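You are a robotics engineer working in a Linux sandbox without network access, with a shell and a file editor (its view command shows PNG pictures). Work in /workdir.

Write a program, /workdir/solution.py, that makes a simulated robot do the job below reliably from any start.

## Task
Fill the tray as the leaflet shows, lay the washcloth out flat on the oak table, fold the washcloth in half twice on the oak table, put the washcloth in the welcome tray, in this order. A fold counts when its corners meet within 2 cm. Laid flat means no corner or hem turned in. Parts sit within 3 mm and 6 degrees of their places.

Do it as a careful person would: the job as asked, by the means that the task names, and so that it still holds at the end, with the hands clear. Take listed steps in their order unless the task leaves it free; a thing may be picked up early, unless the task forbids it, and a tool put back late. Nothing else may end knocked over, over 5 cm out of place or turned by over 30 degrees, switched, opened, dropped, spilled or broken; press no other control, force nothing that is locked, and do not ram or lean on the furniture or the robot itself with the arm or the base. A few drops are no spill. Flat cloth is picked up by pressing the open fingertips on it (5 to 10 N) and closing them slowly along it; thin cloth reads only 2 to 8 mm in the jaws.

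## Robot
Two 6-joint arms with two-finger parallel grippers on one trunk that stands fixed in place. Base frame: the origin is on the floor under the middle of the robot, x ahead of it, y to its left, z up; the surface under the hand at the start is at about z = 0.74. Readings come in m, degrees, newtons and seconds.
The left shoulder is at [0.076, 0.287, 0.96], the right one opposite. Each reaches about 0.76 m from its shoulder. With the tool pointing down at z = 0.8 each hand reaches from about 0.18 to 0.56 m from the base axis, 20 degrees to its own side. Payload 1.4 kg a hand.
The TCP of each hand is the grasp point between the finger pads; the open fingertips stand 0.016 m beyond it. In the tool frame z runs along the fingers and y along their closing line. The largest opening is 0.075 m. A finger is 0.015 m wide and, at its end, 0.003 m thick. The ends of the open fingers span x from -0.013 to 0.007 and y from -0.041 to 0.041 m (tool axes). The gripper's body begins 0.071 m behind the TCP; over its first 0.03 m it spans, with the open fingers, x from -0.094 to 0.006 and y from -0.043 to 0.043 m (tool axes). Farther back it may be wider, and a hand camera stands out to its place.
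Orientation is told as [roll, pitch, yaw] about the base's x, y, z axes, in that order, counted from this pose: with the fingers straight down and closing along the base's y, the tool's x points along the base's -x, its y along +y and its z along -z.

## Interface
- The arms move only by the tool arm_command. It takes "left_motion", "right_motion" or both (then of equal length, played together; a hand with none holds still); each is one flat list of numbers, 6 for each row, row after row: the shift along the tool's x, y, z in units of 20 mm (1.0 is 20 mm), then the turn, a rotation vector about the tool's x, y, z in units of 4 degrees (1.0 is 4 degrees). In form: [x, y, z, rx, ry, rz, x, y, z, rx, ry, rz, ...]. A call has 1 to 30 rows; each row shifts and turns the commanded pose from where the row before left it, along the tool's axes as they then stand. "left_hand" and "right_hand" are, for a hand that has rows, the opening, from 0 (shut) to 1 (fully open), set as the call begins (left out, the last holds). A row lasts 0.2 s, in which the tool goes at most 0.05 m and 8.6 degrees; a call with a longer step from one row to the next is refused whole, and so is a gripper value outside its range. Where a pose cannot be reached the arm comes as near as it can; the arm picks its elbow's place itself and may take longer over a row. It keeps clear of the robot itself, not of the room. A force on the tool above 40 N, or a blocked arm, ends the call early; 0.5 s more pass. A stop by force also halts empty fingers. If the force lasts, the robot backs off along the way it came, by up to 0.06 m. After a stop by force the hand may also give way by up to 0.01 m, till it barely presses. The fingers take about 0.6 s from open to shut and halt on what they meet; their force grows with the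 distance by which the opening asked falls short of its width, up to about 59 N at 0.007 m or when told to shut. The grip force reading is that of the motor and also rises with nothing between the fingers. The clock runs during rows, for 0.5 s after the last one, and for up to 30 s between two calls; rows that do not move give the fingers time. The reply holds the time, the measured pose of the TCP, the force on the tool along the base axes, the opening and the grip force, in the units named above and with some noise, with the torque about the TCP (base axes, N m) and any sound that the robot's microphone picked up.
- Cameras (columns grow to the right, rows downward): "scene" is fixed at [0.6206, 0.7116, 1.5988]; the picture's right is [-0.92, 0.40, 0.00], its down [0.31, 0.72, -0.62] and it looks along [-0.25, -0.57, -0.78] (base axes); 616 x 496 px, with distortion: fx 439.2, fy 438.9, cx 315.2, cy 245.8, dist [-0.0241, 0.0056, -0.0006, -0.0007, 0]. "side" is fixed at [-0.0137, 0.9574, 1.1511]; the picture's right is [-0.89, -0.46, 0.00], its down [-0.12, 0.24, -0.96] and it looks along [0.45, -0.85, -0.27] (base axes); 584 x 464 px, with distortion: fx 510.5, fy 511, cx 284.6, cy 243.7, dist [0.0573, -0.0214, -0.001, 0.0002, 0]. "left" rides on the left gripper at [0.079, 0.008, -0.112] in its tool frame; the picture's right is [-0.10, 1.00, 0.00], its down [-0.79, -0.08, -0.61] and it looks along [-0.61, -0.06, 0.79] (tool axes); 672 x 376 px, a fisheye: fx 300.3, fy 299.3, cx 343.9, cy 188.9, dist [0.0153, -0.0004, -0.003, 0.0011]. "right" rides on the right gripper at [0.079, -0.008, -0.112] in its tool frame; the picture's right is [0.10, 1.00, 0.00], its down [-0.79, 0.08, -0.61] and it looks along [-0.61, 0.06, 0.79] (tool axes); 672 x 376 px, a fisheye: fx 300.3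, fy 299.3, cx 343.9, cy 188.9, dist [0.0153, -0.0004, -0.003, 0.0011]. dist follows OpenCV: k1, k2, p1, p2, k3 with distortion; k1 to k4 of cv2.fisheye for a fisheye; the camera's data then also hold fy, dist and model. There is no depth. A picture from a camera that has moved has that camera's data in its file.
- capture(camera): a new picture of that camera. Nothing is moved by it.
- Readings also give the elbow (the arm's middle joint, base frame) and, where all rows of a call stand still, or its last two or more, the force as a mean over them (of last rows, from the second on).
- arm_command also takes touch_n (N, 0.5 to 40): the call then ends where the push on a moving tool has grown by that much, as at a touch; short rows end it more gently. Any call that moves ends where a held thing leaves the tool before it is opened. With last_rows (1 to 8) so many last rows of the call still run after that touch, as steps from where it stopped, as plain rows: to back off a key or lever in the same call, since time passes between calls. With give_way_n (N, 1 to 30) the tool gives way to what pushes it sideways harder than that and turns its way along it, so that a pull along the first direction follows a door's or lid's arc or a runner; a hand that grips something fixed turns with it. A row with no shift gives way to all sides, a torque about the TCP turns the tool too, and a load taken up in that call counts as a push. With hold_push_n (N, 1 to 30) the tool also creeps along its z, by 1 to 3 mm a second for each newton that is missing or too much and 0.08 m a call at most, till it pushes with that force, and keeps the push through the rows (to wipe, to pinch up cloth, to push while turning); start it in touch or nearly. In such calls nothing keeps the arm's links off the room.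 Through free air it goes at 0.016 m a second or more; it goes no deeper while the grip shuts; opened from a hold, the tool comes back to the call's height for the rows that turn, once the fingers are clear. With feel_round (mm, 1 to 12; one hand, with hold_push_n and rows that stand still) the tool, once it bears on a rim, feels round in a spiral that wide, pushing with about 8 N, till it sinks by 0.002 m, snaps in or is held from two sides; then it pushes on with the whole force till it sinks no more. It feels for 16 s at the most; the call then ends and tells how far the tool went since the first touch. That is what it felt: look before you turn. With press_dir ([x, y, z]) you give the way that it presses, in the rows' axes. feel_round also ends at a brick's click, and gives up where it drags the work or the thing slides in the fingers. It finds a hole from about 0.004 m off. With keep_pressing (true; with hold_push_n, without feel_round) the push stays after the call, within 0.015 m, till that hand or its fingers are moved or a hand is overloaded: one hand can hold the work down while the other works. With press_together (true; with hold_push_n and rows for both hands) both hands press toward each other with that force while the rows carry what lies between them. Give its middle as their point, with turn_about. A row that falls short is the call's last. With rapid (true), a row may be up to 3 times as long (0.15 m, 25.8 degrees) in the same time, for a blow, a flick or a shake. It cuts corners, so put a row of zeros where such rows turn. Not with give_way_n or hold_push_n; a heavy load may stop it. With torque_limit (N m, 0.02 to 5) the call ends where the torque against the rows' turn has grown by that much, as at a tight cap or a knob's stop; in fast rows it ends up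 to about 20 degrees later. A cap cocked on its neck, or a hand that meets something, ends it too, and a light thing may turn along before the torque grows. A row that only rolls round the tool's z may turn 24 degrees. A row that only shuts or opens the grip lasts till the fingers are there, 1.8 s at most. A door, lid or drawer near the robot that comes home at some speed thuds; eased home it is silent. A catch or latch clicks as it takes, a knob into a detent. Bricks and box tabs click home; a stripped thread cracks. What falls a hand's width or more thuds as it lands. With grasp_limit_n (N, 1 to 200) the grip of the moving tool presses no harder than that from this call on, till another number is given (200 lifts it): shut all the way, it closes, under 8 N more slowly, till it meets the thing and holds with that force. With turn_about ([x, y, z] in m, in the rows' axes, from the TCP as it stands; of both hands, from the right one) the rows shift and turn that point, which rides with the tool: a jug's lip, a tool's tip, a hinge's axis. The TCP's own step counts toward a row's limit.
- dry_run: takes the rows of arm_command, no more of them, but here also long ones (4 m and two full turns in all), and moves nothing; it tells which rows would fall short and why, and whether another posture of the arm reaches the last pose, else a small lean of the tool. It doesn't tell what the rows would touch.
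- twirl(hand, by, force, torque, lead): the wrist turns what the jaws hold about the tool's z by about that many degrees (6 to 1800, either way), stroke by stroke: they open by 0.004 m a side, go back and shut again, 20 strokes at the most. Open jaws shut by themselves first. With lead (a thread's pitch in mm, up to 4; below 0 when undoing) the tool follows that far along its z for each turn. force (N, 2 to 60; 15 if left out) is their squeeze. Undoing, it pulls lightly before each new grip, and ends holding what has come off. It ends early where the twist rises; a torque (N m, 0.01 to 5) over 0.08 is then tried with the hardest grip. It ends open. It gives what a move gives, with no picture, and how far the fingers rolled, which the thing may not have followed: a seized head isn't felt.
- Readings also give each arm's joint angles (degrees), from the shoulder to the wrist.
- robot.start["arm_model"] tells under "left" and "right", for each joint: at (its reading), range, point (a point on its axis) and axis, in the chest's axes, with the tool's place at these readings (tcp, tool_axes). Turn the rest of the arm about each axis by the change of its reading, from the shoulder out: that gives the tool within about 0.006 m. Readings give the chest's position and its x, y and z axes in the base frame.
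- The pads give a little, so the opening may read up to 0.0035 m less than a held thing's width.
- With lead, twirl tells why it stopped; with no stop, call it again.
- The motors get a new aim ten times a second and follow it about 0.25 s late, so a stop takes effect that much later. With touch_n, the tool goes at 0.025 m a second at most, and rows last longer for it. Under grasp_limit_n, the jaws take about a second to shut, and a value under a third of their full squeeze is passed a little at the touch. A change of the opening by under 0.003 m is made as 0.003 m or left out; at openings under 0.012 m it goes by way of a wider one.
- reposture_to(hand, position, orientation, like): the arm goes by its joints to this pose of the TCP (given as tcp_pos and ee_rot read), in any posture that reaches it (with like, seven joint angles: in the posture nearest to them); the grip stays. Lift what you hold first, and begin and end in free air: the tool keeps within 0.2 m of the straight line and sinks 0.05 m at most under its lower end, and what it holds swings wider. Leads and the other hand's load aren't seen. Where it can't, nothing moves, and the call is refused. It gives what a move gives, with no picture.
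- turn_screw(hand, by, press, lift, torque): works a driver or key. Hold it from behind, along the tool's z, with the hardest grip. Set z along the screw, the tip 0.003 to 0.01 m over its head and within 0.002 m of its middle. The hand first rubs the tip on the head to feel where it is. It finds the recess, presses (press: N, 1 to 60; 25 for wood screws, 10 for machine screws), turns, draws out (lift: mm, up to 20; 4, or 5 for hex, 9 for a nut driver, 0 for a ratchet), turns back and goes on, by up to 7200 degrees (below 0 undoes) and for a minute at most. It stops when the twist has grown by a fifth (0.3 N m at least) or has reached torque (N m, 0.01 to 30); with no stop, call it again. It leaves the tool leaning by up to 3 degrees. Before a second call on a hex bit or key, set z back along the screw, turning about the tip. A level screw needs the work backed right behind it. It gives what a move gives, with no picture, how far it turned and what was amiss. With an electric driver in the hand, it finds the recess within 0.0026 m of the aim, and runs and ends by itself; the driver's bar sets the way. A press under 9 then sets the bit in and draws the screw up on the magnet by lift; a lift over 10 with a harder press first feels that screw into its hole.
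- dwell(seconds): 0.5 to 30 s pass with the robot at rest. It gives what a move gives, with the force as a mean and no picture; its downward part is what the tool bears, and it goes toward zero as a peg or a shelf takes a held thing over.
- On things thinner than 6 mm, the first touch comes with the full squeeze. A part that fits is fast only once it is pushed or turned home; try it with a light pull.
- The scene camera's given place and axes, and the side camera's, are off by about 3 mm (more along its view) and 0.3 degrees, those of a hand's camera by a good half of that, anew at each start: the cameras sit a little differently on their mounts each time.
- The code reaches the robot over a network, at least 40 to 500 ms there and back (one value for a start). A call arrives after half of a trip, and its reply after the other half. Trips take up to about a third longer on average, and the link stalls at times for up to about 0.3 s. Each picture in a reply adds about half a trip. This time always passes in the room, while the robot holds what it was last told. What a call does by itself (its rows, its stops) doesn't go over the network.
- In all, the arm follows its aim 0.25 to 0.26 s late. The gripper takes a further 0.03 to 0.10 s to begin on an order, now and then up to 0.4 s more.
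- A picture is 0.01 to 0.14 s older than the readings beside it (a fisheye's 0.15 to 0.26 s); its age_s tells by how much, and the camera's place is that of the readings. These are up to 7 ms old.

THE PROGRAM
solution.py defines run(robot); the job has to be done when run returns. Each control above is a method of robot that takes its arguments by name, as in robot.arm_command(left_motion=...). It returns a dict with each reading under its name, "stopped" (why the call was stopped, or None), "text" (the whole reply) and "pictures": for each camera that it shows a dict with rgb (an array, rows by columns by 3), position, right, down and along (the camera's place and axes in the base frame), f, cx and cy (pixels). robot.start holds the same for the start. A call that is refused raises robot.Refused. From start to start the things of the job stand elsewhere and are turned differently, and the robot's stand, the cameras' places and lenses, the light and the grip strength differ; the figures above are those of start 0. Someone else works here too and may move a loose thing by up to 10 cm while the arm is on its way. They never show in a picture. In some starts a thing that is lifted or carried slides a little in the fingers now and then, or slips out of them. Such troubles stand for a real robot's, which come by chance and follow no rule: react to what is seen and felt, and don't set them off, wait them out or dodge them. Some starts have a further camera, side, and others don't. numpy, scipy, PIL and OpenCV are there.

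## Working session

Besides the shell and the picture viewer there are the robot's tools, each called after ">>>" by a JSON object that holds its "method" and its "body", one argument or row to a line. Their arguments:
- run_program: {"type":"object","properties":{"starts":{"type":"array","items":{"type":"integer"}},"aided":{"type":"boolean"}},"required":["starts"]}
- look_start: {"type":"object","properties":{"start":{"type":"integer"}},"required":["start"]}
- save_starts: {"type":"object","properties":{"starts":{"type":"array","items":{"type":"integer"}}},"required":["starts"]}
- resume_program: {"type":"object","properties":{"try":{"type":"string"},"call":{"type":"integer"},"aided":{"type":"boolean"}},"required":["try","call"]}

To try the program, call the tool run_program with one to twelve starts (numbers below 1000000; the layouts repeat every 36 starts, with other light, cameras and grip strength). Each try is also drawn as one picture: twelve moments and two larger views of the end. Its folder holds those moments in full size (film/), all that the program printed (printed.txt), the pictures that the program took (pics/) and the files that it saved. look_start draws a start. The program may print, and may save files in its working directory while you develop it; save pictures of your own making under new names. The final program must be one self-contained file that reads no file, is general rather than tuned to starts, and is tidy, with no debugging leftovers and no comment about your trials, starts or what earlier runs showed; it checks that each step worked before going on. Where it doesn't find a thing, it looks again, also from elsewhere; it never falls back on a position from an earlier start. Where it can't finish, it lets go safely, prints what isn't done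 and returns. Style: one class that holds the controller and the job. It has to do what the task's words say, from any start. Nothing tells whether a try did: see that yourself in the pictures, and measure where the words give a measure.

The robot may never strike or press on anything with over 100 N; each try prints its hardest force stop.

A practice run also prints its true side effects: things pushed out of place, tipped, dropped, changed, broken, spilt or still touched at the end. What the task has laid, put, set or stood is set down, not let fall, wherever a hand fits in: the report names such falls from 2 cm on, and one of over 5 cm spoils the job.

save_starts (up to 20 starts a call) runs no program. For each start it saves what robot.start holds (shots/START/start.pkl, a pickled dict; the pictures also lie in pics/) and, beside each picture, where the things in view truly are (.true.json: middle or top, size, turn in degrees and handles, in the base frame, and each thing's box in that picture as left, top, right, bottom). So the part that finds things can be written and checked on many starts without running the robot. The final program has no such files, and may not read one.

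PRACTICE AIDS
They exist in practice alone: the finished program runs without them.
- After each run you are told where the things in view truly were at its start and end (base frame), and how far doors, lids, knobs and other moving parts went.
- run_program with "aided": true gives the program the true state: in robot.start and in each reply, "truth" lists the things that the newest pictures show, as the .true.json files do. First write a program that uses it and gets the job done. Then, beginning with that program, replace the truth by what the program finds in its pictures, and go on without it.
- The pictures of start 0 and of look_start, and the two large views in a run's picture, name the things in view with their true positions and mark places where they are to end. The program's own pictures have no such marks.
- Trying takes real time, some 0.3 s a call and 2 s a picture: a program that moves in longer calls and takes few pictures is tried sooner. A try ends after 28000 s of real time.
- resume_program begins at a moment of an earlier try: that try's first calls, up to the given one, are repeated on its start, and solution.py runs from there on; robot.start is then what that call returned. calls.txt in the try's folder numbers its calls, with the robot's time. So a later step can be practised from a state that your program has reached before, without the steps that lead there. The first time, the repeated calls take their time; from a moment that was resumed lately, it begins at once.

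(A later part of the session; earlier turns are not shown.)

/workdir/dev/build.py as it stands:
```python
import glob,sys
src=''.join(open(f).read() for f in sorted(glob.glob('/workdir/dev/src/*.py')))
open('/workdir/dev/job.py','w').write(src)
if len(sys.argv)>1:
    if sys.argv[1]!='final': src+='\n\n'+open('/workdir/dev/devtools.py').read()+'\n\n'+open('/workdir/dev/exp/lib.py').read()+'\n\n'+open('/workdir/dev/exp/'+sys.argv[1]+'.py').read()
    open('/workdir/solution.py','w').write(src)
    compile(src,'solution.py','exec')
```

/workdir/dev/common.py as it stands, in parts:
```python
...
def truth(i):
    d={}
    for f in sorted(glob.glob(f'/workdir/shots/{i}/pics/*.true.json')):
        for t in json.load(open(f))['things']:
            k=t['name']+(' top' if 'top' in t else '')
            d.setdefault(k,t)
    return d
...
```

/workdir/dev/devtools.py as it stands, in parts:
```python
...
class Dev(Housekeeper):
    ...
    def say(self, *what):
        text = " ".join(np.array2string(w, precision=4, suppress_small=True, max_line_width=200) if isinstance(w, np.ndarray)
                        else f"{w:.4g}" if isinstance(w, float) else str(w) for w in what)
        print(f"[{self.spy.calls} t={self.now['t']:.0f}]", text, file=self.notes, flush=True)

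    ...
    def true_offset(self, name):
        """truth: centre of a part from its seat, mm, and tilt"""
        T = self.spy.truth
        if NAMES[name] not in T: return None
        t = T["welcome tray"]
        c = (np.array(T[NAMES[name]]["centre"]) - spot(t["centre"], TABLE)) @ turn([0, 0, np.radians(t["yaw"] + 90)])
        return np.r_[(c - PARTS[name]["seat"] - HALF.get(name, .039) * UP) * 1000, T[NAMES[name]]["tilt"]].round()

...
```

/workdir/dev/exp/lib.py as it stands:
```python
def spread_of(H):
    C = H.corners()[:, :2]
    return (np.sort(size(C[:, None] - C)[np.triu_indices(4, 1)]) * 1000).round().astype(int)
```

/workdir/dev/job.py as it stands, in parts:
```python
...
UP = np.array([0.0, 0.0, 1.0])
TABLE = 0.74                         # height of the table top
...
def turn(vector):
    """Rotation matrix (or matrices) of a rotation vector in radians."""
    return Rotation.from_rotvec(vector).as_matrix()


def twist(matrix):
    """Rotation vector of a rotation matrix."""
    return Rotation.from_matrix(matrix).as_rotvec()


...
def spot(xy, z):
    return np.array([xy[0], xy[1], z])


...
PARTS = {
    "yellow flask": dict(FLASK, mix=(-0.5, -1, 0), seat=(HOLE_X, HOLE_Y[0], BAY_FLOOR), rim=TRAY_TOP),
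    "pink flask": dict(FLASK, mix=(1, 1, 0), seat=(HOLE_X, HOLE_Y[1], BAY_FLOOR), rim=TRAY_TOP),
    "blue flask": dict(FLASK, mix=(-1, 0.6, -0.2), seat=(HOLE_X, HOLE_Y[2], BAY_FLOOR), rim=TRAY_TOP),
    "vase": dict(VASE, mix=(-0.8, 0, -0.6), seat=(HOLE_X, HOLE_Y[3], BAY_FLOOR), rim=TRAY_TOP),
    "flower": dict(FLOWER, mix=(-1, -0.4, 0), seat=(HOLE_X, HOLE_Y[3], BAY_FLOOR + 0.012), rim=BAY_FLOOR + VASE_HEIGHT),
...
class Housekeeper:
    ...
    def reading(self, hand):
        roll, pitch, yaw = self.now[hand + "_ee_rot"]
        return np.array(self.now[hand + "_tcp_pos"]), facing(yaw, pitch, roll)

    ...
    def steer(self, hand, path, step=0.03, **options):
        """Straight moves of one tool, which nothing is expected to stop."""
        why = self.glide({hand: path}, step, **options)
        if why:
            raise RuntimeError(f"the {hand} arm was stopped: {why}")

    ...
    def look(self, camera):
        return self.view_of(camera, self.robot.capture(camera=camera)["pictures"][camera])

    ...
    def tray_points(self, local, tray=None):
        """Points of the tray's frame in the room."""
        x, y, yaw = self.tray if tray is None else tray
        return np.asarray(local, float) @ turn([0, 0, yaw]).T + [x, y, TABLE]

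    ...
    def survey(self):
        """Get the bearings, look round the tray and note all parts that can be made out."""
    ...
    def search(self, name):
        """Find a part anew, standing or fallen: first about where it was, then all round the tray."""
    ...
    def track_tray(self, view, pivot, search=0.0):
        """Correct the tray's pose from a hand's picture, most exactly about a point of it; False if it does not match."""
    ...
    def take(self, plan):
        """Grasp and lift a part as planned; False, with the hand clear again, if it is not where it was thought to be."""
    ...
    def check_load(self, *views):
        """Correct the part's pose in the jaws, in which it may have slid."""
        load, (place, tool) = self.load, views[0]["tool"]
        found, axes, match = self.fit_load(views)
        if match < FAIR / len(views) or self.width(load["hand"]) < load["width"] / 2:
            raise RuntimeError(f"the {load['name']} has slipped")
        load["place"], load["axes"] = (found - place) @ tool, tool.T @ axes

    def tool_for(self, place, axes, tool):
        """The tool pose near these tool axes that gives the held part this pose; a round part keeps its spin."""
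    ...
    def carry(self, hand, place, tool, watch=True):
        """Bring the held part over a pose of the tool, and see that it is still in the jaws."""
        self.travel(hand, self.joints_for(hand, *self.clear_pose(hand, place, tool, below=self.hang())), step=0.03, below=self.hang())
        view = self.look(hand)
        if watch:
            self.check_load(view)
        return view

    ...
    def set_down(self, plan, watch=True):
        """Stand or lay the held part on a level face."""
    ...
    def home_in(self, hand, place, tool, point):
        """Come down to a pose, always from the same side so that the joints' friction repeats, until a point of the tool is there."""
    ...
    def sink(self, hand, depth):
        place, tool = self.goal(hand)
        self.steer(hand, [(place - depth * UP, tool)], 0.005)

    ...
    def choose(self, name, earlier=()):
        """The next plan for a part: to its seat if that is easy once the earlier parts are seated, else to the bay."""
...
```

```bash
cd /workdir/dev; sed -n 290,570p src/h_cloth.py
```

```text
            return {hand: [station[hand] for station in path] for hand in HANDS}

        top, gap = np.array([0.38, self.site[1], TABLE + 0.33]), min(size(line), 0.22)
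        self.haul(poses([(spot(first + share * (top - first), TABLE + height), size(line) + share * (gap - size(line)), share)
                         for share, height in ((0, 0.07), (0.3, 0.16), (0.65, 0.25), (1, 0.33))]))
        while gap < 0.42 and self.span(self.goal) - self.span(self.pose) < 0.012:
            gap += 0.02
            self.haul(poses([(top, gap, 1)]), 0.01, rest=1)
        gap = self.span(self.pose) + 0.003
        self.say("taut", gap)
        run = 0.357 if way < 0 else min(0.357, self.site[0] - 0.07)
        stations = [(self.site + [way * (0.124 - share * run), 0, height], gap, 1) for share, height in (
            (1, 0.31), (0.93, 0.275), (0.735, 0.215), (0.37, 0.115), (0.09, 0.04), (0, 0.008))]
        self.haul(poses(stations[:1]), 0.02, rest=4)
        self.haul(poses(stations[1:]))
        self.let_go(HANDS, 0.06)

    def smooth(self, corners, ends):
        """Stroke two corners of the open cloth outward, so that its hems straighten; False if the hands cannot."""
        outs = {hand: unit(corners[k] - corners.mean(0)) for hand, k in zip(HANDS, ends)}
        grips = self.pair({hand: self.pinches(hand, corners[k], 0, 0.012, range(-90, 90, 15)) for hand, k in zip(HANDS, ends)}, 0.012)
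        if grips:
            for hand, grip in grips.items():
                grip["point"] = grip["point"] - 0.024 * outs[hand]
            self.hover(grips, 0.012)
            tracks = {}
            for hand, (place, tool) in self.press(grips, 0.004, 4).items():
                postures = self.joints_for(hand, place + np.outer((0.005, 0.01, 0.015, 0.02, 0.025, 0.025), outs[hand]), np.array([tool] * 6))
                tracks[hand] = np.array([self.bearing(hand, q, -4 * UP) for q in postures] + [postures[-1]])
            self.play(tracks)
            self.let_go(HANDS, 0.025)
        return bool(grips)

    def drag(self, point, across, stations, height=0.004):
        """Pinch the cloth with one hand and draw it through stations; False if no hand can."""
        grips = [grip for hand in HANDS for grip in self.pinches(hand, point, across, 0.06, range(-75, 76, 15))[:1]]
        if grips:
            grip = min(grips, key=lambda grip: grip["cost"] + 8 * size((np.array(stations) - self.arm[grip["hand"]]["base"])[:, :2]).max())
            hand = grip["hand"]
            self.hover({hand: grip}, 0.06)
            self.pinch({hand: grip}, height)
            self.haul({hand: [self.by_tips(hand, station, grip["tool"]) for station in stations]})
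            self.let_go([hand], 0.06)
        return bool(grips)

    def nudge(self, outline, shift, ranks):
        """Draw the cloth along the table by a part of its outline that ranks first."""
        for k in np.argsort(ranks)[:120:10]:
            point = outline[k] + 0.03 * unit(outline.mean(0) - outline[k])
            if self.drag(point, heading(shift), [spot(point + share * shift, self.floor(point + share * shift) + rise)
                                                 for share, rise in ((0, 0.03), (0.3, 0.025), (0.7, 0.02), (1, 0.012))]):
                return

    def uncover(self, name):
        """Draw the cloth off a part that was last seen at its edge, or aside if a part is nowhere to be seen."""
        if self.clues or name in self.things and self.tray_local(self.middle(name))[1] < TRAY_HALF[1]:
            return
        outline = self.see_cloth(self.patch(self.site, 0.17))
        if name in self.things:
            gaps = size(outline[:, None, :2] - np.array(self.things[name]["posts"])[:, :2]).min(1)
            self.say("uncover", name, gaps.min())
            if gaps.min() < 0.012:
                self.nudge(outline, 0.07 * unit(spot(outline.mean(0) - self.middle(name), 0)), abs(gaps - 0.035))
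        else:
            shift = spot(self.site + [0, 0.06 * np.sign(self.site[1] - outline[:, 1].mean()), 0] - outline.mean(0), 0)
            self.say("uncover", name, shift)
            self.nudge(outline, shift, -outline @ shift)

    def tumble(self, outline):
        """Lift the cloth by its rightmost corner, so that it hangs open, and lay it down with its lowest corner on the right."""
        for tip in sorted(self.tips(outline), key=lambda tip: tip["point"][1] + self.dice.uniform(0, 0.05)):
            point = tip["point"] + 0.022 * toward(tip["inward"])
            top = self.site + [0, -0.09, 0.42]
            stations = [spot(point + share * (top - point), TABLE + height) for share, height in ((0, 0.06), (0.4, 0.2), (0.8, 0.34), (1, 0.42))]
            stations += [self.site + [0, y, height] for y, height in ((-0.02, 0.3), (0.08, 0.16), (0.16, 0.05), (0.18, 0.012))]
            self.say("tumble", point)
            if self.drag(point, tip["inward"] + 90, stations, 0.002):
                return

    def flatten(self):
        """Lay the cloth out flat at its site; returns its corners."""
        last, before, strokes = "spread", float(self.folded), []
        for attempt in range(2 * self.patience):
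            outline = self.see_cloth(self.patch(self.site, 0.17))
            (corners, fault), share = self.square(outline), enclosed(outline) / CLOTH ** 2
            self.report("seen", outline, fault)
            placed = fault < 0.06 and abs(heading(corners[3] - corners[0])) < 15 and self.near_grips(corners)
            if placed and fault < 0.012 + 0.001 * min(attempt, 8):
                return corners
            with self.attempt(self.abandon_cloth):
                if placed and strokes:
                    self.say("smooth", self.smooth(corners, strokes.pop(0)))
                    continue
                hems = [(cost + self.dice.uniform(0, 0.15 * attempt), one, two) for cost, one, two in self.hems(outline)]
                plans = [(cost, self.plan_spread(one, two)) for cost, one, two in hems[:6]]
                _, plan = min(((cost + 0.4 * share * plan["cost"], plan) for cost, plan in plans if plan), key=lambda pair: pair[0], default=(0, None))
                self.say("hems", " ".join(f"{c:.1f}/{p['cost'] if p else 99:.1f}" for c, p in plans))
                shift = self.site + [0.02, 0, 0] - spot((outline.min(0) + outline.max(0)) / 2, TABLE)
                stuck = share < min(before + 0.05, 0.7) if last == "spread" else last == "tumble" and self.doubled
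                before = share
                if last != "nudge" and not stuck and size(shift) > 0.03 and hems and not plans[0][1]:
                    last = "nudge"
                    self.say("nudge", shift)
                    self.nudge(outline, shift, -outline @ shift)
                elif plan and not stuck:
                    last, strokes = "spread", [(0, 1), (3, 2)]
                    self.say("spread", plan["way"], *[np.r_[g["tip"]["point"][:2] * 1000, g["yaw"], g["end"]].round() for g in plan["grips"].values()])
                    self.spread(**plan)
                else:
                    last = "tumble"
                    self.tumble(outline)
        raise RuntimeError("the washcloth does not lie flat")

    # ------------------------------------------------------------------ folding and stowing the cloth

    def near_grips(self, corners):
        """The pinches with which both hands take the near hem of the open cloth by its ends; None if they cannot."""
        left, options = unit(corners[0] - corners[1]), {}
        back = np.cross(UP, left)
        for hand, corner in zip(HANDS, corners):
            side = self.arm[hand]["side"]
            options[hand] = [grip for grip in self.pinches(hand, corner - 0.014 * back + 0.018 * side * left, heading(back), 0.033, (0, -15, 15))
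                             if abs(grip["yaw"] - heading(left) + 90 - 90 * side) < 20]
        return self.pair(options, 0.033)

    def fold_over(self, corners):
        """Fold the flat cloth's near hem onto its far one, with a hand at each corner.

        The top layer is laid a little to the left, since it takes the inner way round the second fold.
        """
        ahead, left = unit(corners[2:].sum(0) - corners[:2].sum(0)), unit(corners[0] - corners[1])
        near, far, out = dict(zip(HANDS, corners[:2])), dict(zip(HANDS, corners[:1:-1])), dict(zip(HANDS, (left, -left)))
        grips = self.near_grips(corners)
        for hand, view in self.hover(grips, 0.033).items():
            found = self.corner(view, near[hand], np.cross(UP, left), out[hand], 0.02)
            if found is None:
                raise RuntimeError("the washcloth's corner is not where it was")
            grips[hand]["point"] = grips[hand]["point"] + found - near[hand]
        self.pinch(grips)
        self.folded = True
        self.report("pinched")
        starts = {hand: grip["point"] for hand, grip in grips.items()}
        pull = np.clip(starts["left"][0] / 2 + starts["right"][0] / 2 - 0.24, 0, None) * ahead
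        far = {hand: far[hand] - pull for hand in HANDS}
        flaps = {hand: np.interp(self.width(hand), (0.0023, 0.0033, 0.005), (0.02, 0.03, 0.035)) * ahead + 0.018 * out[hand] for hand in HANDS}
        ends = {hand: far[hand] - flaps[hand] for hand in HANDS}

        def path(stations):
            path = [self.abreast({hand: spot(starts[hand] - pull + share * (ends[hand] - starts[hand] + pull), TABLE + height) for hand in HANDS},
                                 {hand: turn(np.radians(roll) * left) @ facing(grips[hand]["yaw"], -5) for hand in HANDS}) for share, height, roll in stations]
            return {hand: [station[hand] for station in path] for hand in HANDS}

        self.haul(path(((0, 0.025, 0), (0.1, 0.05, 0), (0.3, 0.085, 7), (0.5, 0.1, 14), (0.7, 0.085, 25))), 0.02)
        for hand in HANDS:
            found = self.corner(self.look(hand), far[hand] - 0.01 * ahead, ahead, out[hand])
            self.spy.log[-1].update(found=found)
            if found is not None:
                far[hand], ends[hand] = found, found - flaps[hand]
        spare = size(ends["left"] - ends["right"]) - size(starts["left"] - starts["right"]) - 0.008
        ends = {hand: ends[hand] - spare / 2 * out[hand] + 0.007 * left for hand in HANDS}
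        self.haul(path(((0.85, 0.055, 35), (0.94, 0.028, 35))), 0.015)
        for hand in HANDS:
            view, point = self.look(hand), spot(far[hand] - 0.008 * out[hand], TABLE + 0.004)
            beyond = self.hem(view, point, ahead, 0.025), self.hem(view, point - CLOTH / 2 * ahead - 0.012 * out[hand] + 0.005 * UP, -ahead)
            self.say("bottom layer", hand, beyond)
            if None not in beyond:
                ends[hand] = ends[hand] + np.clip(sum(beyond) / 2, -0.008, 0.008) * ahead
        self.report("short")
        self.haul(path(((1, 0.025, 35), (1, 0.016, 35))), 0.01)
        self.report("over")
        self.let_go(HANDS, 0.03, 0.02 * ahead + 0.02 * UP)

    def fold_across(self, outline):
        """Fold the right end of the once folded cloth onto its left end."""
        middle, ahead, left, depth, length = self.box(outline)
        hand, hem, inset = "left", middle + depth * ahead + 0.006 * UP, 0.021 * left - 0.05 * ahead
        grip = next((grip for grip in self.pinches(hand, hem - length * left + inset, heading(left), 0.042) if abs(grip["yaw"]) < 90), None)
        if not grip:
            raise RuntimeError("the washcloth's end is out of reach")
        found = self.corner(self.hover({hand: grip}, 0.042)[hand], hem - length * left, ahead, -left, 0.02)
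        if found is None:
            raise RuntimeError("the washcloth's end is not where it was")
        start = grip["point"] = found + inset
        self.pinch({hand: grip}, 0.003)
        self.report("pinched")
        if self.width(hand) < 0.004:
            raise RuntimeError("the fingers have not caught both layers of the washcloth")
        target, flap = hem + (length - 0.012) * left + 0.01 * UP, np.interp(self.width(hand), (0.004, 0.007), (0.018, 0.028))

        def path(stations):
            end = target - 0.041 * ahead - flap * left
            return {hand: [self.by_tips(hand, spot(start + share * (end - start), TABLE + height), turn(-np.radians(roll) * ahead) @ grip["tool"])
                           for share, height, roll in stations]}

        self.haul(path(((0.1, 0.045, 0), (0.3, 0.085, 9), (0.5, 0.1, 18), (0.7, 0.085, 32))), 0.02)
        found = self.corner(self.look(hand), target, ahead, left)
        self.spy.log[-1].update(found=found)
        target = target if found is None else found
        self.haul(path(((0.85, 0.062, 45), (0.94, 0.036, 45))), 0.015)
        self.haul(path(((1, 0.033, 45), (1, 0.024, 45))), 0.01)
        self.report("over")
        self.let_go([hand], 0.035, 0.02 * left + 0.02 * UP)

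    def layers(self, outline):
        """How many times a cloth with this outline is neatly folded: 2, 1, or else 0."""
        _, _, _, depth, length = self.box(outline)
        neat = enclosed(outline) > 0.85 * 4 * depth * length and 0.14 < 2 * depth < 0.17
        return neat * (2 * (0.14 < 2 * length < 0.172) + (0.285 < 2 * length < 0.322))

    def fold_twice(self):
        """Lay the cloth out flat and fold it twice, beginning anew where a fold goes wrong."""
        done = tries = 0
        for _ in range(self.patience):
            corners = None if done else self.flatten()
            with self.attempt(self.abandon_cloth):
                self.fold_across(outline) if done else self.fold_over(corners)
            outline = self.see_cloth(self.patch((0.45, self.site[1] + 0.07 * done), (0.1, 0.17 - 0.07 * done)), 0.008 + 0.004 * done)
            count = self.layers(outline)
            self.report(f"fold{done + 1}", outline, np.array(self.box(outline)[3:]) * 2000, count)
            if count == 2 and done:
                return
            tries = tries + 1 if done else 0
            done = int(count == 1 and tries < 3)
        raise RuntimeError("the washcloth is not folded")

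    def draw_in(self, outline):
        """Take the folded cloth by its closed fold and draw it over the rim into the tray's bay.

        The hand leans back over the cloth on the way, which keeps the layers from sliding on each other.
        """
        middle, ahead, left, _, length = self.box(outline)
        point, frame = middle - (length - 0.04) * left + 0.012 * UP, turn([0, 0, self.tray[2]])
        bay = self.tray_points([BAY[0], 0, BAY_FLOOR])
        x, y, _ = (point - bay) @ frame
        stations = [(point + 0.012 * UP - 0.01 * left, 0, 10)] * int(y > 0.15) + [(bay + frame @ [share * x, run, rise], -swing * x, 40) for share, run, rise, swing in (
            (0.4, 0.24, 0.045, 180), (0.05, 0.19, 0.065, 100), (0, 0.13, 0.065, 20), (0, 0.05, 0.055, 0), (0, 0.01, 0.035, 0),
            (0, -0.02, 0.015, 0)) if run < max(y - 0.02, -0.01)]

        def poses(grip):
            square = turn(np.radians(-heading(ahead)) * UP) @ grip["tool"]
            return [(station, frame @ turn(np.radians(yaw) * UP) @ turn([-np.radians(roll), 0, 0]) @ square) for station, yaw, roll in stations]

        grips = [grip for hand in HANDS for grip in self.pinches(hand, point, heading(left), 0.064, (0, -15, 15)) if abs(grip["yaw"]) < 90]
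        for grip in grips:
            station, tool = poses(grip)[-1]
            grip["cost"] += 6 * size(twist(self.by_tips(grip["hand"], station, tool)[1] @ tool.T)) + 8 * size((bay - self.arm[grip["hand"]]["base"])[:2])
        if not grips:
            raise RuntimeError("the washcloth's fold is out of reach")
        grip = min(grips, key=lambda grip: grip["cost"])
        hand = grip["hand"]
        beyond = self.hem(self.hover({hand: grip}, 0.064)[hand], point - 0.04 * left, -left, 0.02)
        if beyond is None:
            raise RuntimeError("the washcloth's fold is not where it was")
        grip["point"] = point - beyond * left
        self.pinch({hand: grip}, 0.006)
        self.report("pinched", None, hand, np.degrees(np.arcsin(grip["tool"][2, 0])), x, y)
        if self.width(hand) < 0.008:
            raise RuntimeError("the fingers have not caught all layers of the washcloth")
        self.haul({hand: [self.by_tips(hand, *pose) for pose in poses(grip)]}, 0.015)
        self.report("in", None, np.degrees(twist(self.pose(hand)[1] @ poses(grip)[-1][1].T)).round())
        self.let_go([hand], 0.06)

    def stow(self):
        """Put the folded cloth into the tray's bay."""
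        about = self.patch((0.45, self.site[1] + 0.07), 0.1)
        for attempt in range(self.patience):
            self.refind_tray()
            outline = self.see_cloth(about, 0.018 if attempt else 0.012)
            beyond = (abs(self.tray_local(outline)[:, :2] - (BAY[0], 0)) - BAY[1:]).max()
            self.report("stowed" if attempt else "before", outline, np.array(self.box(outline)[3:]) * 2000, beyond, heading(self.box(outline)[1]))
            if beyond < 0.004 * attempt:
                return
            with self.attempt(self.abandon_cloth):
                self.draw_in(outline)
                about = self.patch(self.tray_points([BAY[0], 0, 0]), 0.11)
        raise RuntimeError("the washcloth is not in the tray")
```

```bash
cd /workdir/dev; cat devtools.py; cat common.py; cat t65.py; cat t67.py t68.py
```

```text
import pickle, time, traceback, copy
NAMES = {'yellow flask': 'monoi flask', 'pink flask': 'lotion flask', 'blue flask': 'bath salts flask', 'vase': 'bud vase', 'flower': 'tiare flower', 'soap': 'guest soap', 'block': 'flower block'}
HALF = {'vase': .024, 'flower': .0335, 'soap': .012, 'block': .014}


def view_truth(H, name):
    T = H.spy.log[-1].get("truth") or {}
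    if NAMES[name] in T and "welcome tray" in H.spy.truth:
        t = H.spy.truth["welcome tray"]
        return H.tray_points((np.array(T[NAMES[name]]["centre"]) - spot(t["centre"], TABLE)) @ turn([0, 0, np.radians(t["yaw"] + 90)]))



RESUME = None


class Spy:
    """Development only: logs every call."""

    def __init__(self, robot):
        self.inner, self.start, self.log, self.calls = robot, robot.start, [], 0
        self.truth = {}
        self.note(robot.start)

    def note(self, reply):
        fresh = {t["name"] + (" top" if "top" in t else ""): t for t in reply.get("truth") or []}
        self.truth.update(fresh)
        return fresh

    def __getattr__(self, name):
        def call(**args):
            self.calls += 1
            try:
                reply = getattr(self.inner, name)(**args)
            except Exception as error:
                self.log.append(dict(n=self.calls, kind=name, args=args, error=str(error)))
                raise
            self.log.append(dict(n=self.calls, kind=name, args=args, truth=self.note(reply),
                                 reply={k: v for k, v in reply.items() if k not in ("pictures", "truth", "arm_model")}))
            return reply
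        call.__name__ = name
        return self.inner.Refused if name == "Refused" else call


class Dev(Housekeeper):
    def __init__(self, robot):
        spy = Spy(robot)
        self.spy, self.tag = spy, ""
        self.notes = open("notes.txt", "w")
        self.first_truth = robot.start.get("truth")
        super().__init__(spy)

    def say(self, *what):
        text = " ".join(np.array2string(w, precision=4, suppress_small=True, max_line_width=200) if isinstance(w, np.ndarray)
                        else f"{w:.4g}" if isinstance(w, float) else str(w) for w in what)
        print(f"[{self.spy.calls} t={self.now['t']:.0f}]", text, file=self.notes, flush=True)

    def look(self, camera):
        view = super().look(camera)
        self.spy.log[-1].update(tag=self.tag, flaw={h: f.copy() for h, f in self.flaw.items()}, width=view.get("width"),
                                tray=None if self.tray is None else np.array(self.tray), camera=camera, mind=self.mind())
        view["n"] = self.spy.calls
        return view

    def mind(self):
        return copy.deepcopy({k: v for k, v in self.__dict__.items() if k in ("things", "seated", "load", "busy", "tray", "site", "edge")})

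    def take(self, plan):
        self.tag = "take " + plan["name"]
        return super().take(plan)

    def insert(self, plan):
        self.tag = "seat " + plan["name"]
        return super().insert(plan)

    def set_down(self, plan, **k):
        self.tag = "lay " + plan["name"]
        return super().set_down(plan, **k)

    def flatten(self):
        self.tag = "flatten"
        return super().flatten()

    def survey(self):
        self.tag = "survey"
        super().survey()
        self.say("missing", [n for n in PARTS if n not in self.things])

    def stow(self):
        print("folded", spread_of(self)[-1], "t", round(self.now["t"]), end=" ")
        self.tag = "stow"
        super().stow()
        print("stowed", spread_of(self)[-1], end=" ")

    def clear_site(self):
        self.look("scene")
        print("parts", *[self.true_offset(n).astype(int) for n in ORDER], "t", round(self.now["t"]), end=" ")
        self.tag = "clear"
        return super().clear_site()

    def tidy_up(self):
        self.tag = "tidy"
        return super().tidy_up()

    def fold_over(self, *a):
        self.tag = "fold1"
        return super().fold_over(*a)

    def fold_across(self, *a):
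        self.tag = "fold2"
        return super().fold_across(*a)

    def true_offset(self, name):
        """truth: centre of a part from its seat, mm, and tilt"""
        T = self.spy.truth
        if NAMES[name] not in T: return None
        t = T["welcome tray"]
        c = (np.array(T[NAMES[name]]["centre"]) - spot(t["centre"], TABLE)) @ turn([0, 0, np.radians(t["yaw"] + 90)])
        return np.r_[(c - PARTS[name]["seat"] - HALF.get(name, .039) * UP) * 1000, T[NAMES[name]]["tilt"]].round()

    def sink(self, hand, depth):
        before = self.true_offset(self.load["name"]) if self.load and self.tag[:4] == "seat" else None
        super().sink(hand, depth)
        if before is not None: self.say("   true", before, "->", self.true_offset(self.load["name"]))

    def search(self, name):
        self.tag = "search " + name
        self.say("search", name)
        return super().search(name)

    def track(self, view, name, *a):
        was = self.things[name]["place"]
        ok = super().track(view, name, *a)
        t = view_truth(self, name)
        self.say("  track", name, ok, ((self.things[name]["place"] - was) * 1000).round(1), "err", None if t is None else ((self.things[name]["place"] + self.things[name]["axes"][:, 2] * HALF.get(name, 0.039) - t) * 1000).round(1))
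        return ok

    def check_load(self, *views):
        was = dict(self.load)
        super().check_load(*views)
        self.say("  load", len(views), ((self.load["place"] - was["place"]) * 1000).round(1), np.degrees(twist(self.load["axes"] @ was["axes"].T)).round(1), "w", self.width(was["hand"]) * 1000)

    def play(self, tracks, grip=None, **options):
        mind, first = self.mind(), len(self.spy.log)
        result = super().play(tracks, grip, **options)
        self.spy.log[first].update(mind=mind)
        self.spy.log[-1].update(tag=self.tag, aim=dict(self.aim), pose={h: self.pose(h) for h in HANDS})
        return result

    def own(self, p):
        T = [t for t in self.first_truth if t["name"] == "welcome tray" and "top" in t][0]["top"]
        return self.tray_points(np.array(p, float) - [T[0] + 0.047, T[1], TABLE])

    def corners(self, camera="scene"):
        self.look(camera)
        return self.own(self.spy.truth["washcloth"]["own_corners"])

    def report(self, what, outline=None, *more):
        C = self.corners()
        if outline is not None:
            self.spy.log[-1].update(outline=outline, cloth_views=[v["n"] for v in self.cloth_views])
        self.spy.log[-1].update(report=what, corners=C)
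        self.say(what, *more, "open", self.spy.truth["washcloth"]["lies_open"], "area", "" if outline is None else enclosed(outline) / CLOTH ** 2,
                 ((C - [0, 0, TABLE]) * 1000).round().astype(int).tolist())

    def state(self, hand, what=""):
        p, R = self.pose(hand)
        self.say(what, hand, "pos", p, "aim-read", (self.aim[hand][0] - self.reading(hand)[0]) * 1000, "F", np.array(self.now[hand + "_ft_force"]),
                 "w", self.width(hand) * 1000, "gf", self.now[hand + "_grip_force"], self.now["stopped"])

    def dump(self):
        state = {k: v for k, v in self.__dict__.items() if k not in ("robot", "spy", "notes", "now")}
        pickle.dump(dict(log=self.spy.log, state=state, start={k: v for k, v in self.spy.start.items()}), open("log.pkl", "wb"))
        print("cpu", round(time.process_time()), "MB", __import__("resource").getrusage(0).ru_maxrss // 1024, "t", self.now["t"], "calls", self.spy.calls)

    def restore(self, run, call):
        old = pickle.load(open(f"/workdir/runs/{run}/log.pkl", "rb"))
        self.spy.start = old["start"]
        self.spy.truth = {}
        for key in ("arm", "mount", "flaw", "tray", "sightings", "first_truth", "oak", "backdrop"):
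            if key in old["state"]:
                setattr(self, key, old["state"][key])
        self.__dict__.update([e for e in old["log"] if e["n"] <= call + 1 and "mind" in e][-1]["mind"] if "oak" in old["state"] else {})
        self.aim = dict([e for e in old["log"] if e["n"] <= call and "aim" in e][-1]["aim"])
        self.spy.log = [dict(e, kind="old " + e["kind"]) for e in old["log"] if e["n"] <= call]


def run(robot):
    if RESUME:
        first, now = pickle.load(open(f"/workdir/runs/{RESUME[0]}/log.pkl", "rb"))["start"], robot.start

        class Shim:
            start = first

            def __getattr__(self, name):
                return getattr(robot, name)
        keeper = Dev(Shim())
        keeper.now = now
        keeper.restore(*RESUME)
        keeper.spy.calls = RESUME[1]
    else:
        keeper = Dev(robot)
    try:
        experiment(keeper)
    except Exception:
        print("\n".join(l for l in traceback.format_exc().splitlines() if not l.startswith("    "))[-500:])
    finally:
        keeper.dump()
import pickle, json, numpy as np, cv2, glob, os
def start(i): return pickle.load(open(f'/workdir/shots/{i}/start.pkl','rb'))
def truth(i):
    d={}
    for f in sorted(glob.glob(f'/workdir/shots/{i}/pics/*.true.json')):
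        for t in json.load(open(f))['things']:
            k=t['name']+(' top' if 'top' in t else '')
            d.setdefault(k,t)
    return d
def save(name,rgb): cv2.imwrite('/workdir/v/'+name,cv2.cvtColor(np.ascontiguousarray(rgb).astype(np.uint8),cv2.COLOR_RGB2BGR))
def grid(ims,cols):
    h=max(i.shape[0] for i in ims); w=max(i.shape[1] for i in ims)
    rows=(len(ims)+cols-1)//cols
    g=np.zeros((rows*h,cols*w,3),np.uint8)
    for k,i in enumerate(ims):
        if i.ndim==2: i=np.dstack([i]*3)
        g[k//cols*h:k//cols*h+i.shape[0],k%cols*w:k%cols*w+i.shape[1]]=i
    return g
def label(im,s,p=(4,16)):
    im=np.ascontiguousarray(im).copy()
    cv2.putText(im,str(s),p,cv2.FONT_HERSHEY_SIMPLEX,0.55,(0,0,0),3);cv2.putText(im,str(s),p,cv2.FONT_HERSHEY_SIMPLEX,0.55,(255,255,0),1);return im
def pic(run,name):
    b=f'/workdir/runs/{run}/pics/{name}'
    d=json.load(open(b+'.json'))
    for k in ('position','right','down','along','dist'): d[k]=np.array(d[k],float)
    d['rgb']=cv2.cvtColor(cv2.imread(b+'.png'),cv2.COLOR_BGR2RGB)
    return d
def picnames(run,cam=''):
    return sorted(os.path.basename(f)[:-4] for f in glob.glob(f'/workdir/runs/{run}/pics/*{cam}.png'))
class Fake:
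    def __init__(s,st): s.start=st
def job(i):
    import job as jb
    return jb.Housekeeper(Fake(start(i)))
np.set_printoptions(linewidth=200,suppress=True,precision=3)
class Run:
    """A finished run, replayed offline."""
    def __init__(s,name):
        import job as jb
        if not os.path.isdir(f'/workdir/runs/{name}'): name=os.path.basename(sorted(glob.glob(f'/workdir/runs/{name}*'))[-1])
        s.name=name; d=pickle.load(open(f'/workdir/runs/{name}/log.pkl','rb')); s.log=d['log']; s.state=d['state']
        s.H=jb.Housekeeper(Fake(d['start'])); s.H.__dict__.update({k:v for k,v in d['state'].items() if k in ('flaw','tray','things','sightings','arm','mount','backdrop')})
        caps=[e for e in s.log if e['kind']=='capture']
        names=sorted(picnames(name),key=lambda n:int(n.split('_')[0]))
        for e,n in zip(caps[::-1],names[::-1]): e['file']=n
        s.looks=[e for e in caps if 'camera' in e]
        T=[t for t in d['start'].get('truth') or [] if t['name']=='welcome tray' and 'top' in t]
        s.true_tray=np.array(T[0]['top'][:2])+[.047,0] if T else None
    def own(s,p,tray=None):
        if s.true_tray is None: s.true_tray=np.array(truth(int(s.name.split('start')[1].split('_')[0])%36)['welcome tray top']['top'][:2])+[.047,0]
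        return s.H.tray_points(np.array(p,float)-[*s.true_tray,.74],tray)
    def view(s,e,final=False):
        if isinstance(e,int): e=[x for x in s.looks if x['n']<=e][-1]
        p=pic(s.name,e['file']); assert e['file'].endswith(e['camera']); p.setdefault('model','pinhole')
        if e['width'] is not None: p['width']=e['width']
        s.H.flaw=s.state['flaw'] if final else e['flaw']
        if 'mind' in e: s.H.__dict__.update(__import__('copy').deepcopy(e['mind']))
        v=s.H.view_of(e['camera'],p); v['n']=e['n']; v['tag']=e['tag']; v['truth']=e['truth']; return v
    def views(s,f=lambda e:True,final=False): return [s.view(e,final) for e in s.looks if f(e)]
def mark(H,v,pts,col=(255,255,0),im=None,r=3,k=1):
    im=v['rgb'].copy() if im is None else im
    for p in H.project(v,np.array(pts,float).reshape(-1,3)): cv2.circle(im,(int((p[0]+.5)*k),int((p[1]+.5)*k)),r,col,1)
    return im
def ortho(H,v,c,half,cell,z=0.742):
    g=H.level_grid((c[0]-half,c[1]-half),(c[0]+half-1e-9,c[1]+half-1e-9),z,cell)[::-1,::-1]
    px=H.project(v,g); im=H.sample(v['rgb'],px)*np.where(H.sample(v['free'],px)>.99,1,.3)[...,None]
    return np.ascontiguousarray(im.clip(0,255).astype(np.uint8))
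def opix(p,c,half,cell): return (int((c[1]+half-p[1])/cell),int((c[0]+half-p[0])/cell))
import sys,re
from common import *
from collections import defaultdict
D=defaultdict(list)
for d in sorted(sum([glob.glob(f'/workdir/runs/{a}_*') for a in sys.argv[1].split(',')],[])):
    L=open(d+'/notes.txt').read().splitlines()
    for k,l in enumerate(L):
        m=re.search(r'insert (.*) 0 at',l)
        if m and 'true' in L[k-1]:
            t=np.array(re.findall(r'-?\d+\.',L[k-1].split('true')[1]),float)
            helped=any('load 2' in x for x in L[max(0,k-8):k])
            D[(m[1].split()[-1],helped)].append(t)
for k,v in sorted(D.items()):
    v=np.array(v); print(k,len(v),'before',v[:,:4].mean(0).round(1),v[:,:4].std(0).round(1),'in',(v[:,6]<v[:,2]-8).mean().round(2))
import sys,copy
from common import *
import job as jb
from collections import defaultdict
NAMES = {'yellow flask': 'monoi flask', 'pink flask': 'lotion flask', 'blue flask': 'bath salts flask', 'vase': 'bud vase', 'flower': 'tiare flower', 'soap': 'guest soap'}
HALF = {'vase': .024, 'flower': .0335, 'soap': .012}
out=[]
for d in sorted(sum([glob.glob(f'/workdir/runs/{a}_*') for a in sys.argv[1].split(',')],[])):
    if not os.path.exists(d+'/log.pkl'): continue
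    R=Run(os.path.basename(d)); H=R.H; K=R.looks
    for k,e in enumerate(K):
        if e['tag'].startswith('seat') and K[k-1]['tag'].startswith('take') and K[k+1]['tag']==e['tag'] and K[k+1]['camera']==e['camera']:
            name=e['tag'][5:]; T=K[k+1]['truth']
            if NAMES[name] not in T or 'welcome tray' not in T or abs(T['welcome tray']['yaw']+90)>0.1: continue
            vg=R.view(K[k-1]); pre=copy.deepcopy(H.things[name])
            vc=R.view(e); l0=dict(H.load)
            v=R.view(K[k+1]); l2=[x for x in R.log if x['n']>v['n'] and 'mind' in x][0]['mind']['load']
            fit=H.fit_to_tray(v,2)
            if fit is None or l2 is None: continue
            off,fa=H.mount[v['camera']]; ta=fit['axes']@fa.T; tp=fit['place']-ta@off
            true=H.tray_points(np.array(T[NAMES[name]]['centre'])-jb.spot(T['welcome tray']['centre'],.74))
            out.append(dict(run=R.name,name=name,grasp=K[k-1]['n'],carry=e['n'],line=v['n'],pre=pre,l0=l0,l2=l2,true=(true-tp)@ta,tilt=T[NAMES[name]]['tilt'],tool=ta,gtool=vg['tool']))
pickle.dump(out,open('/workdir/v/inhand.pkl','wb'))
from common import *
import job as jb
from collections import defaultdict
HALF = {'vase': .024, 'flower': .0335, 'soap': .012}
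D=defaultdict(list)
for o in pickle.load(open('/workdir/v/inhand.pkl','rb')):
    h=HALF.get(o['name'],.039); ta=o['tool']; f=jb.unit(jb.spot(-ta[:,0],0)); M=np.array([f,np.cross(jb.UP,f),jb.UP])@ta*1000
    p,t=o['gtool']; pre=(o['pre']['place']+h*o['pre']['axes'][:,2]-p)@t
    D[o['name'].split()[-1]].append([M@(x-o['true']) for x in (pre,o['l0']['place']+h*o['l0']['axes'][:,2],o['l2']['place']+h*o['l2']['axes'][:,2])])
for k,v in D.items():
    v=np.array(v); m=np.median(v,0); print(k,len(v),*[f'{a.round(1)}±{b.round(1)}' for a,b in zip(m,1.48*np.median(abs(v-m),0))])
```

```bash
cd /workdir/dev; grep -l feel_round -r . | head; grep -h -A3 -B3 feel_round exp/*.py | head -60; for d in /workdir/runs/042_*; do echo $d; grep -E "insert|true" $d/notes.txt | grep -B1 "insert vase" | grep -v '^--' | cut -c1-110 | head -8; done
```

```text
/workdir/runs/042_start10
[158 t=263]    true [-4. -1. 20.  0.] -> [-1. -1. 15.  6.]
[159 t=263] insert vase 0 at [-3.861   1.2982 -1.4129] 7.009 0.7595
[166 t=271]    true [-2. -3. 21.  2.] -> [ 2. -3. 16.  2.]
[167 t=271] insert vase 1 at [ 3.2566 -0.385  -1.4409] 0.5528 0.5743
[174 t=278]    true [-4. -2. 21.  1.] -> [-2. -2. 15.  4.]
[175 t=278] insert vase 2 at [ 0.5138  0.1296 -1.9964] 0.5939 0.5478
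[183 t=287]    true [ 3. -2. 22.  1.] -> [ 2. -2. 15.  1.]
[184 t=287] insert vase 3 at [ 0.7005  0.9739 -2.1359] 0.3755 0.6293
/workdir/runs/042_start20
[166 t=290]    true [-6. -2. 22.  1.] -> [-5. -2. 15.  3.]
[167 t=290] insert vase 0 at [ 1.9373 -0.1642 -3.2149] 0.1686 0.4664
[177 t=303]    true [-6.  1. 23.  3.] -> [-3.  1. 15.  6.]
[178 t=303] insert vase 1 at [ 3.5858  2.0508 -3.6629] 0.5863 0.4531
[190 t=322]    true [-7. -2. 22.  6.] -> [-4. -1. 15.  7.]
[191 t=322] insert vase 2 at [ 1.555  -0.4119 -3.3945] 0.7161 0.4525
[199 t=332]    true [-4. -1. 22.  8.] -> [ 0.  0. 14.  8.]
[200 t=332] insert vase 3 at [ 5.4374 -0.1282 -3.5783] 0.7308 0.3406
/workdir/runs/042_start21
[187 t=281]    true [-3. -3. 20.  1.] -> [ 1. -3. 16.  0.]
[188 t=281] insert vase 0 at [ 3.3943  0.4474 -1.0546] 1.109 0.4951
[195 t=288]    true [-2. -3. 22.  1.] -> [-1. -1.  7.  0.]
[196 t=288] insert vase 1 at [ -0.2448   1.478  -10.3273] 0.4698 0.4568
/workdir/runs/042_start27
[144 t=230]    true [-3. -3. 20.  4.] -> [ 0. -1. 14.  4.]
[145 t=230] insert vase 0 at [ 3.3794  0.6514 -3.3821] 0.6697 0.4968
[154 t=240]    true [-3. -5. 22.  3.] -> [ 3. -4. 16.  5.]
[155 t=240] insert vase 1 at [ 5.7318 -0.0572 -1.5666] 1.49 0.6615
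[168 t=254]    true [-4. -3. 20.  2.] -> [ 2. -3. 16.  3.]
[169 t=254] insert vase 2 at [ 3.4903 -0.6163 -1.9173] 1.014 0.6961
[181 t=269]    true [ 0. -2. 21.  1.] -> [ 1. -1. 14.  2.]
[182 t=269] insert vase 3 at [ 2.7859  0.9791 -3.9743] 0.2295 0.6181
/workdir/runs/042_start28
[147 t=237]    true [-1. -3. 18.  1.] -> [ 2. -3. 16.  1.]
[148 t=237] insert vase 0 at [2.7767 0.3237 0.7495] 0.6778 0.3686
[158 t=247]    true [ 1. -1. 18.  1.] -> [ 1. -1. 14.  1.]
[159 t=247] insert vase 1 at [-4.1124  0.3553 -0.0536] 0.9141 0.4122
[169 t=258]    true [ 1. -1. 19.  1.] -> [ 0. -1.  4.  1.]
[170 t=258] insert vase 2 at [ -4.1363   0.3339 -10.8911] 0.3722 0.3236
/workdir/runs/042_start3
[148 t=259]    true [-3. -3. 21.  0.] -> [-4. -3. 16.  0.]
[149 t=259] insert vase 0 at [-1.1551 -0.5518 -1.4535] 0.3128 0.4827
[156 t=268]    true [-4. -2. 20.  0.] -> [-5. -1. 16.  1.]
[157 t=268] insert vase 1 at [-1.8893  0.1285 -1.9533] 0.4302 0.5097
[164 t=278]    true [-6. -2. 22.  2.] -> [-6. -2. 16.  2.]
[165 t=278] insert vase 2 at [-1.9207  0.0709 -2.6186] 0.5285 0.6402
[175 t=291]    true [-3. -2. 22.  1.] -> [-3. -1. 16.  1.]
[176 t=291] insert vase 3 at [ 1.9307  0.6789 -2.4003] 0.1876 0.5924
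/workdir/runs/042_start30
[191 t=330]    true [-3.  1. 20.  0.] -> [-3.  1. 16.  0.]
[192 t=330] insert vase 0 at [-3.3554 -0.9454 -0.504 ] 2.278 0.7047
[202 t=342]    true [-3. -1. 20.  0.] -> [-1. -1.  8.  0.]
[203 t=342] insert vase 1 at [-0.0668  1.5351 -8.6365] 0.2933 0.523
/workdir/runs/042_start32
[151 t=288]    true [-6. -5. 24.  1.] -> [-1. -4. 16.  2.]
[152 t=288] insert vase 0 at [ 5.1587  0.4979 -4.6179] 0.9088 0.7975
[244 t=445]    true [-4. -1. 22.  0.] -> [-2.  0. 16.  0.]
[245 t=445] insert vase 0 at [ 1.3661 -0.1756 -2.3187] 0.9211 0.682
[258 t=466]    true [-2. -3. 18.  2.] -> [-2. -2. 16.  2.]
[259 t=466] insert vase 1 at [-4.0637 -0.1936  0.0612] 0.7746 0.5917
[269 t=481]    true [ 2. -1. 20.  2.] -> [ 1.  0. 13.  1.]
[270 t=481] insert vase 2 at [-1.9667  1.1589 -3.7496] 0.4622 0.5315
/workdir/runs/042_start35
[153 t=267]    true [-4. -2. 20.  1.] -> [-4. -2. 16.  1.]
[154 t=267] insert vase 0 at [-1.6686 -1.3983 -1.5353] 0.6286 0.5058
[164 t=281]    true [-5. -1. 22.  2.] -> [-4.  0. 16.  1.]
[165 t=281] insert vase 1 at [-0.6244  0.9949 -2.8356] 0.1937 0.6247
[175 t=295]    true [-6. -1. 22.  2.] -> [-6.  0. 16.  1.]
[176 t=295] insert vase 2 at [-1.6721  1.2562 -3.3723] 0.1612 0.6408
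[182 t=304]    true [-2. -3. 25.  1.] -> [-3. -3. 16.  1.]
[183 t=304] insert vase 3 at [ 1.443  -0.8318 -3.3594] 0.4515 0.6544
/workdir/runs/042_start4
[161 t=264]    true [-3. -4. 21.  1.] -> [ 6. -2. 16.  1.]
[162 t=264] insert vase 0 at [ 7.497  -0.3612 -1.2843] 1.527 0.5075
[175 t=281]    true [ 0. -1. 25.  1.] -> [ 0. -1.  3.  2.]
[176 t=281] insert vase 1 at [  1.1337   0.2205 -13.7514] 0.3681 0.4487
/workdir/runs/042_start5
[170 t=256]    true [-4. -1. 22.  0.] -> [-3. -1. 16.  1.]
[171 t=256] insert vase 0 at [-2.3299  1.7341 -1.1281] 2.83 0.6738
[177 t=262]    true [-4.  0. 21.  1.] -> [-3.  0. 15.  3.]
[178 t=262] insert vase 1 at [ 0.8127  0.681  -3.2216] 0.3282 0.6185
[188 t=274]    true [-6.  1. 23.  3.] -> [-4.  1. 16.  3.]
[189 t=274] insert vase 2 at [ 0.111   1.5665 -3.1865] 0.1778 0.6595
[197 t=282]    true [-4. -1. 21.  3.] -> [-3. -1. 15.  2.]
[198 t=282] insert vase 3 at [ 2.3314 -0.1897 -3.4541] 0.08768 0.6938
/workdir/runs/042_start6
[231 t=378]    true [-2. -2. 20.  1.] -> [-1. -1.  5.  1.]
[232 t=378] insert vase 0 at [  0.1162   0.5308 -10.7329] 0.2403 0.2985
```

```bash
cd /workdir/dev; python3 t65.py 042; cat > exp/v8.py <<'EOF'
def experiment(H):
    H.survey()
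    name = "vase"
    for _ in range(4):
        if name not in H.things: H.search(name)
        plan = H.choose(name)
        if not H.take(plan):
            H.things.pop(name, None); continue
        if plan["final"]: break
        H.set_down(plan)
    H.tag = "seat vase"
    hand = plan["hand"]
    seat = np.array(PARTS[name]["seat"])
    rim, flip = spot(seat, PARTS[name]["rim"]), (plan["place"][2] - TABLE - seat[2]) * UP
    spin = turn([0, 0, -H.tray[2]]) @ plan["axes"]
    def tool_at(point):
        return H.tool_for(point + flip, turn([0, 0, H.tray[2]]) @ spin, plan["then"])
    H.track_tray(H.carry(hand, *tool_at(H.tray_points(seat))), rim, 2)
    mouth = H.tray_points(rim)
    print("pitch", round(np.degrees(np.arcsin(plan["then"][2, 0]))))
    for k, (off, push, wide) in enumerate([((0, 0), 8, 5), ((-2, 0), 8, 5), ((4, 2), 8, 5), ((0, -2), 5, 5), ((1, 4), 5, 7)]):
        H.steer(hand, [tool_at(mouth + 0.015 * UP)], 0.02)
        view = H.look(hand)
        H.track_tray(view, rim)
        if k: H.check_load(view)
        mouth = H.mouth(view, name)
        place, tool = tool_at(mouth + 0.003 * UP + spot(off, 0) / 1000)
        H.home_in(hand, place, tool, H.load["place"])
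        H.look(hand)
        before, tray0, t0, r0, a0 = H.true_offset(name), np.array(H.spy.truth["welcome tray"]["centre"]), H.now["t"], H.reading(hand), H.aim[hand]
        H.now = H.robot.arm_command(**{hand + "_motion": [0] * 12}, hold_push_n=push, feel_round=wide, press_dir=(a0[1].T @ -UP).tolist())
        H.say(H.now["text"][:900])
        r1 = H.reading(hand)
        if k == 0: print([l for l in H.now["text"].splitlines() if not l.startswith(("left", "right", "chest", "t:", "truth"))][:3])
        H.look(hand)
        print(k, before.astype(int), H.true_offset(name).astype(int), "tray", ((np.array(H.spy.truth["welcome tray"]["centre"]) - tray0)[:2] * 1000).round(), "dt", round(H.now["t"] - t0), "moved", ((r1[0] - r0[0]) * 1000).round(), H.now["stopped"])
        H.aim[hand] = r1
        H.sink(hand, -0.03)
        print("   aim-read", ((H.aim[hand][0] - H.reading(hand)[0]) * 1000).round(), "was", ((a0[0] - r0[0]) * 1000).round(), np.degrees(twist(H.aim[hand][1] @ H.reading(hand)[1].T)).round(1))
EOF
python3 build.py v8
```

```text
('flask', False) 37 before [-1.5 -0.7 19.3  0.8] [1.3 1.  1.8 2.7] in 0.89
('flower', False) 1 before [-11.  -2.  43.   1.] [0. 0. 0. 0.] in 0.0
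('flower', True) 12 before [-0.4 -0.2 39.2  1.2] [1.4 1.5 1.2 1.3] in 0.92
('soap', False) 13 before [-1.1 -0.8 15.2  0.7] [5.5 1.2 4.9 0.9] in 0.69
('vase', False) 18 before [-3.9 -1.8 20.9  0.6] [1.4 1.6 1.7 0.8] in 0.11
('vase', True) 4 before [-2.5 -2.  20.2  1.8] [0.5 1.2 0.4 1.3] in 0.5
```

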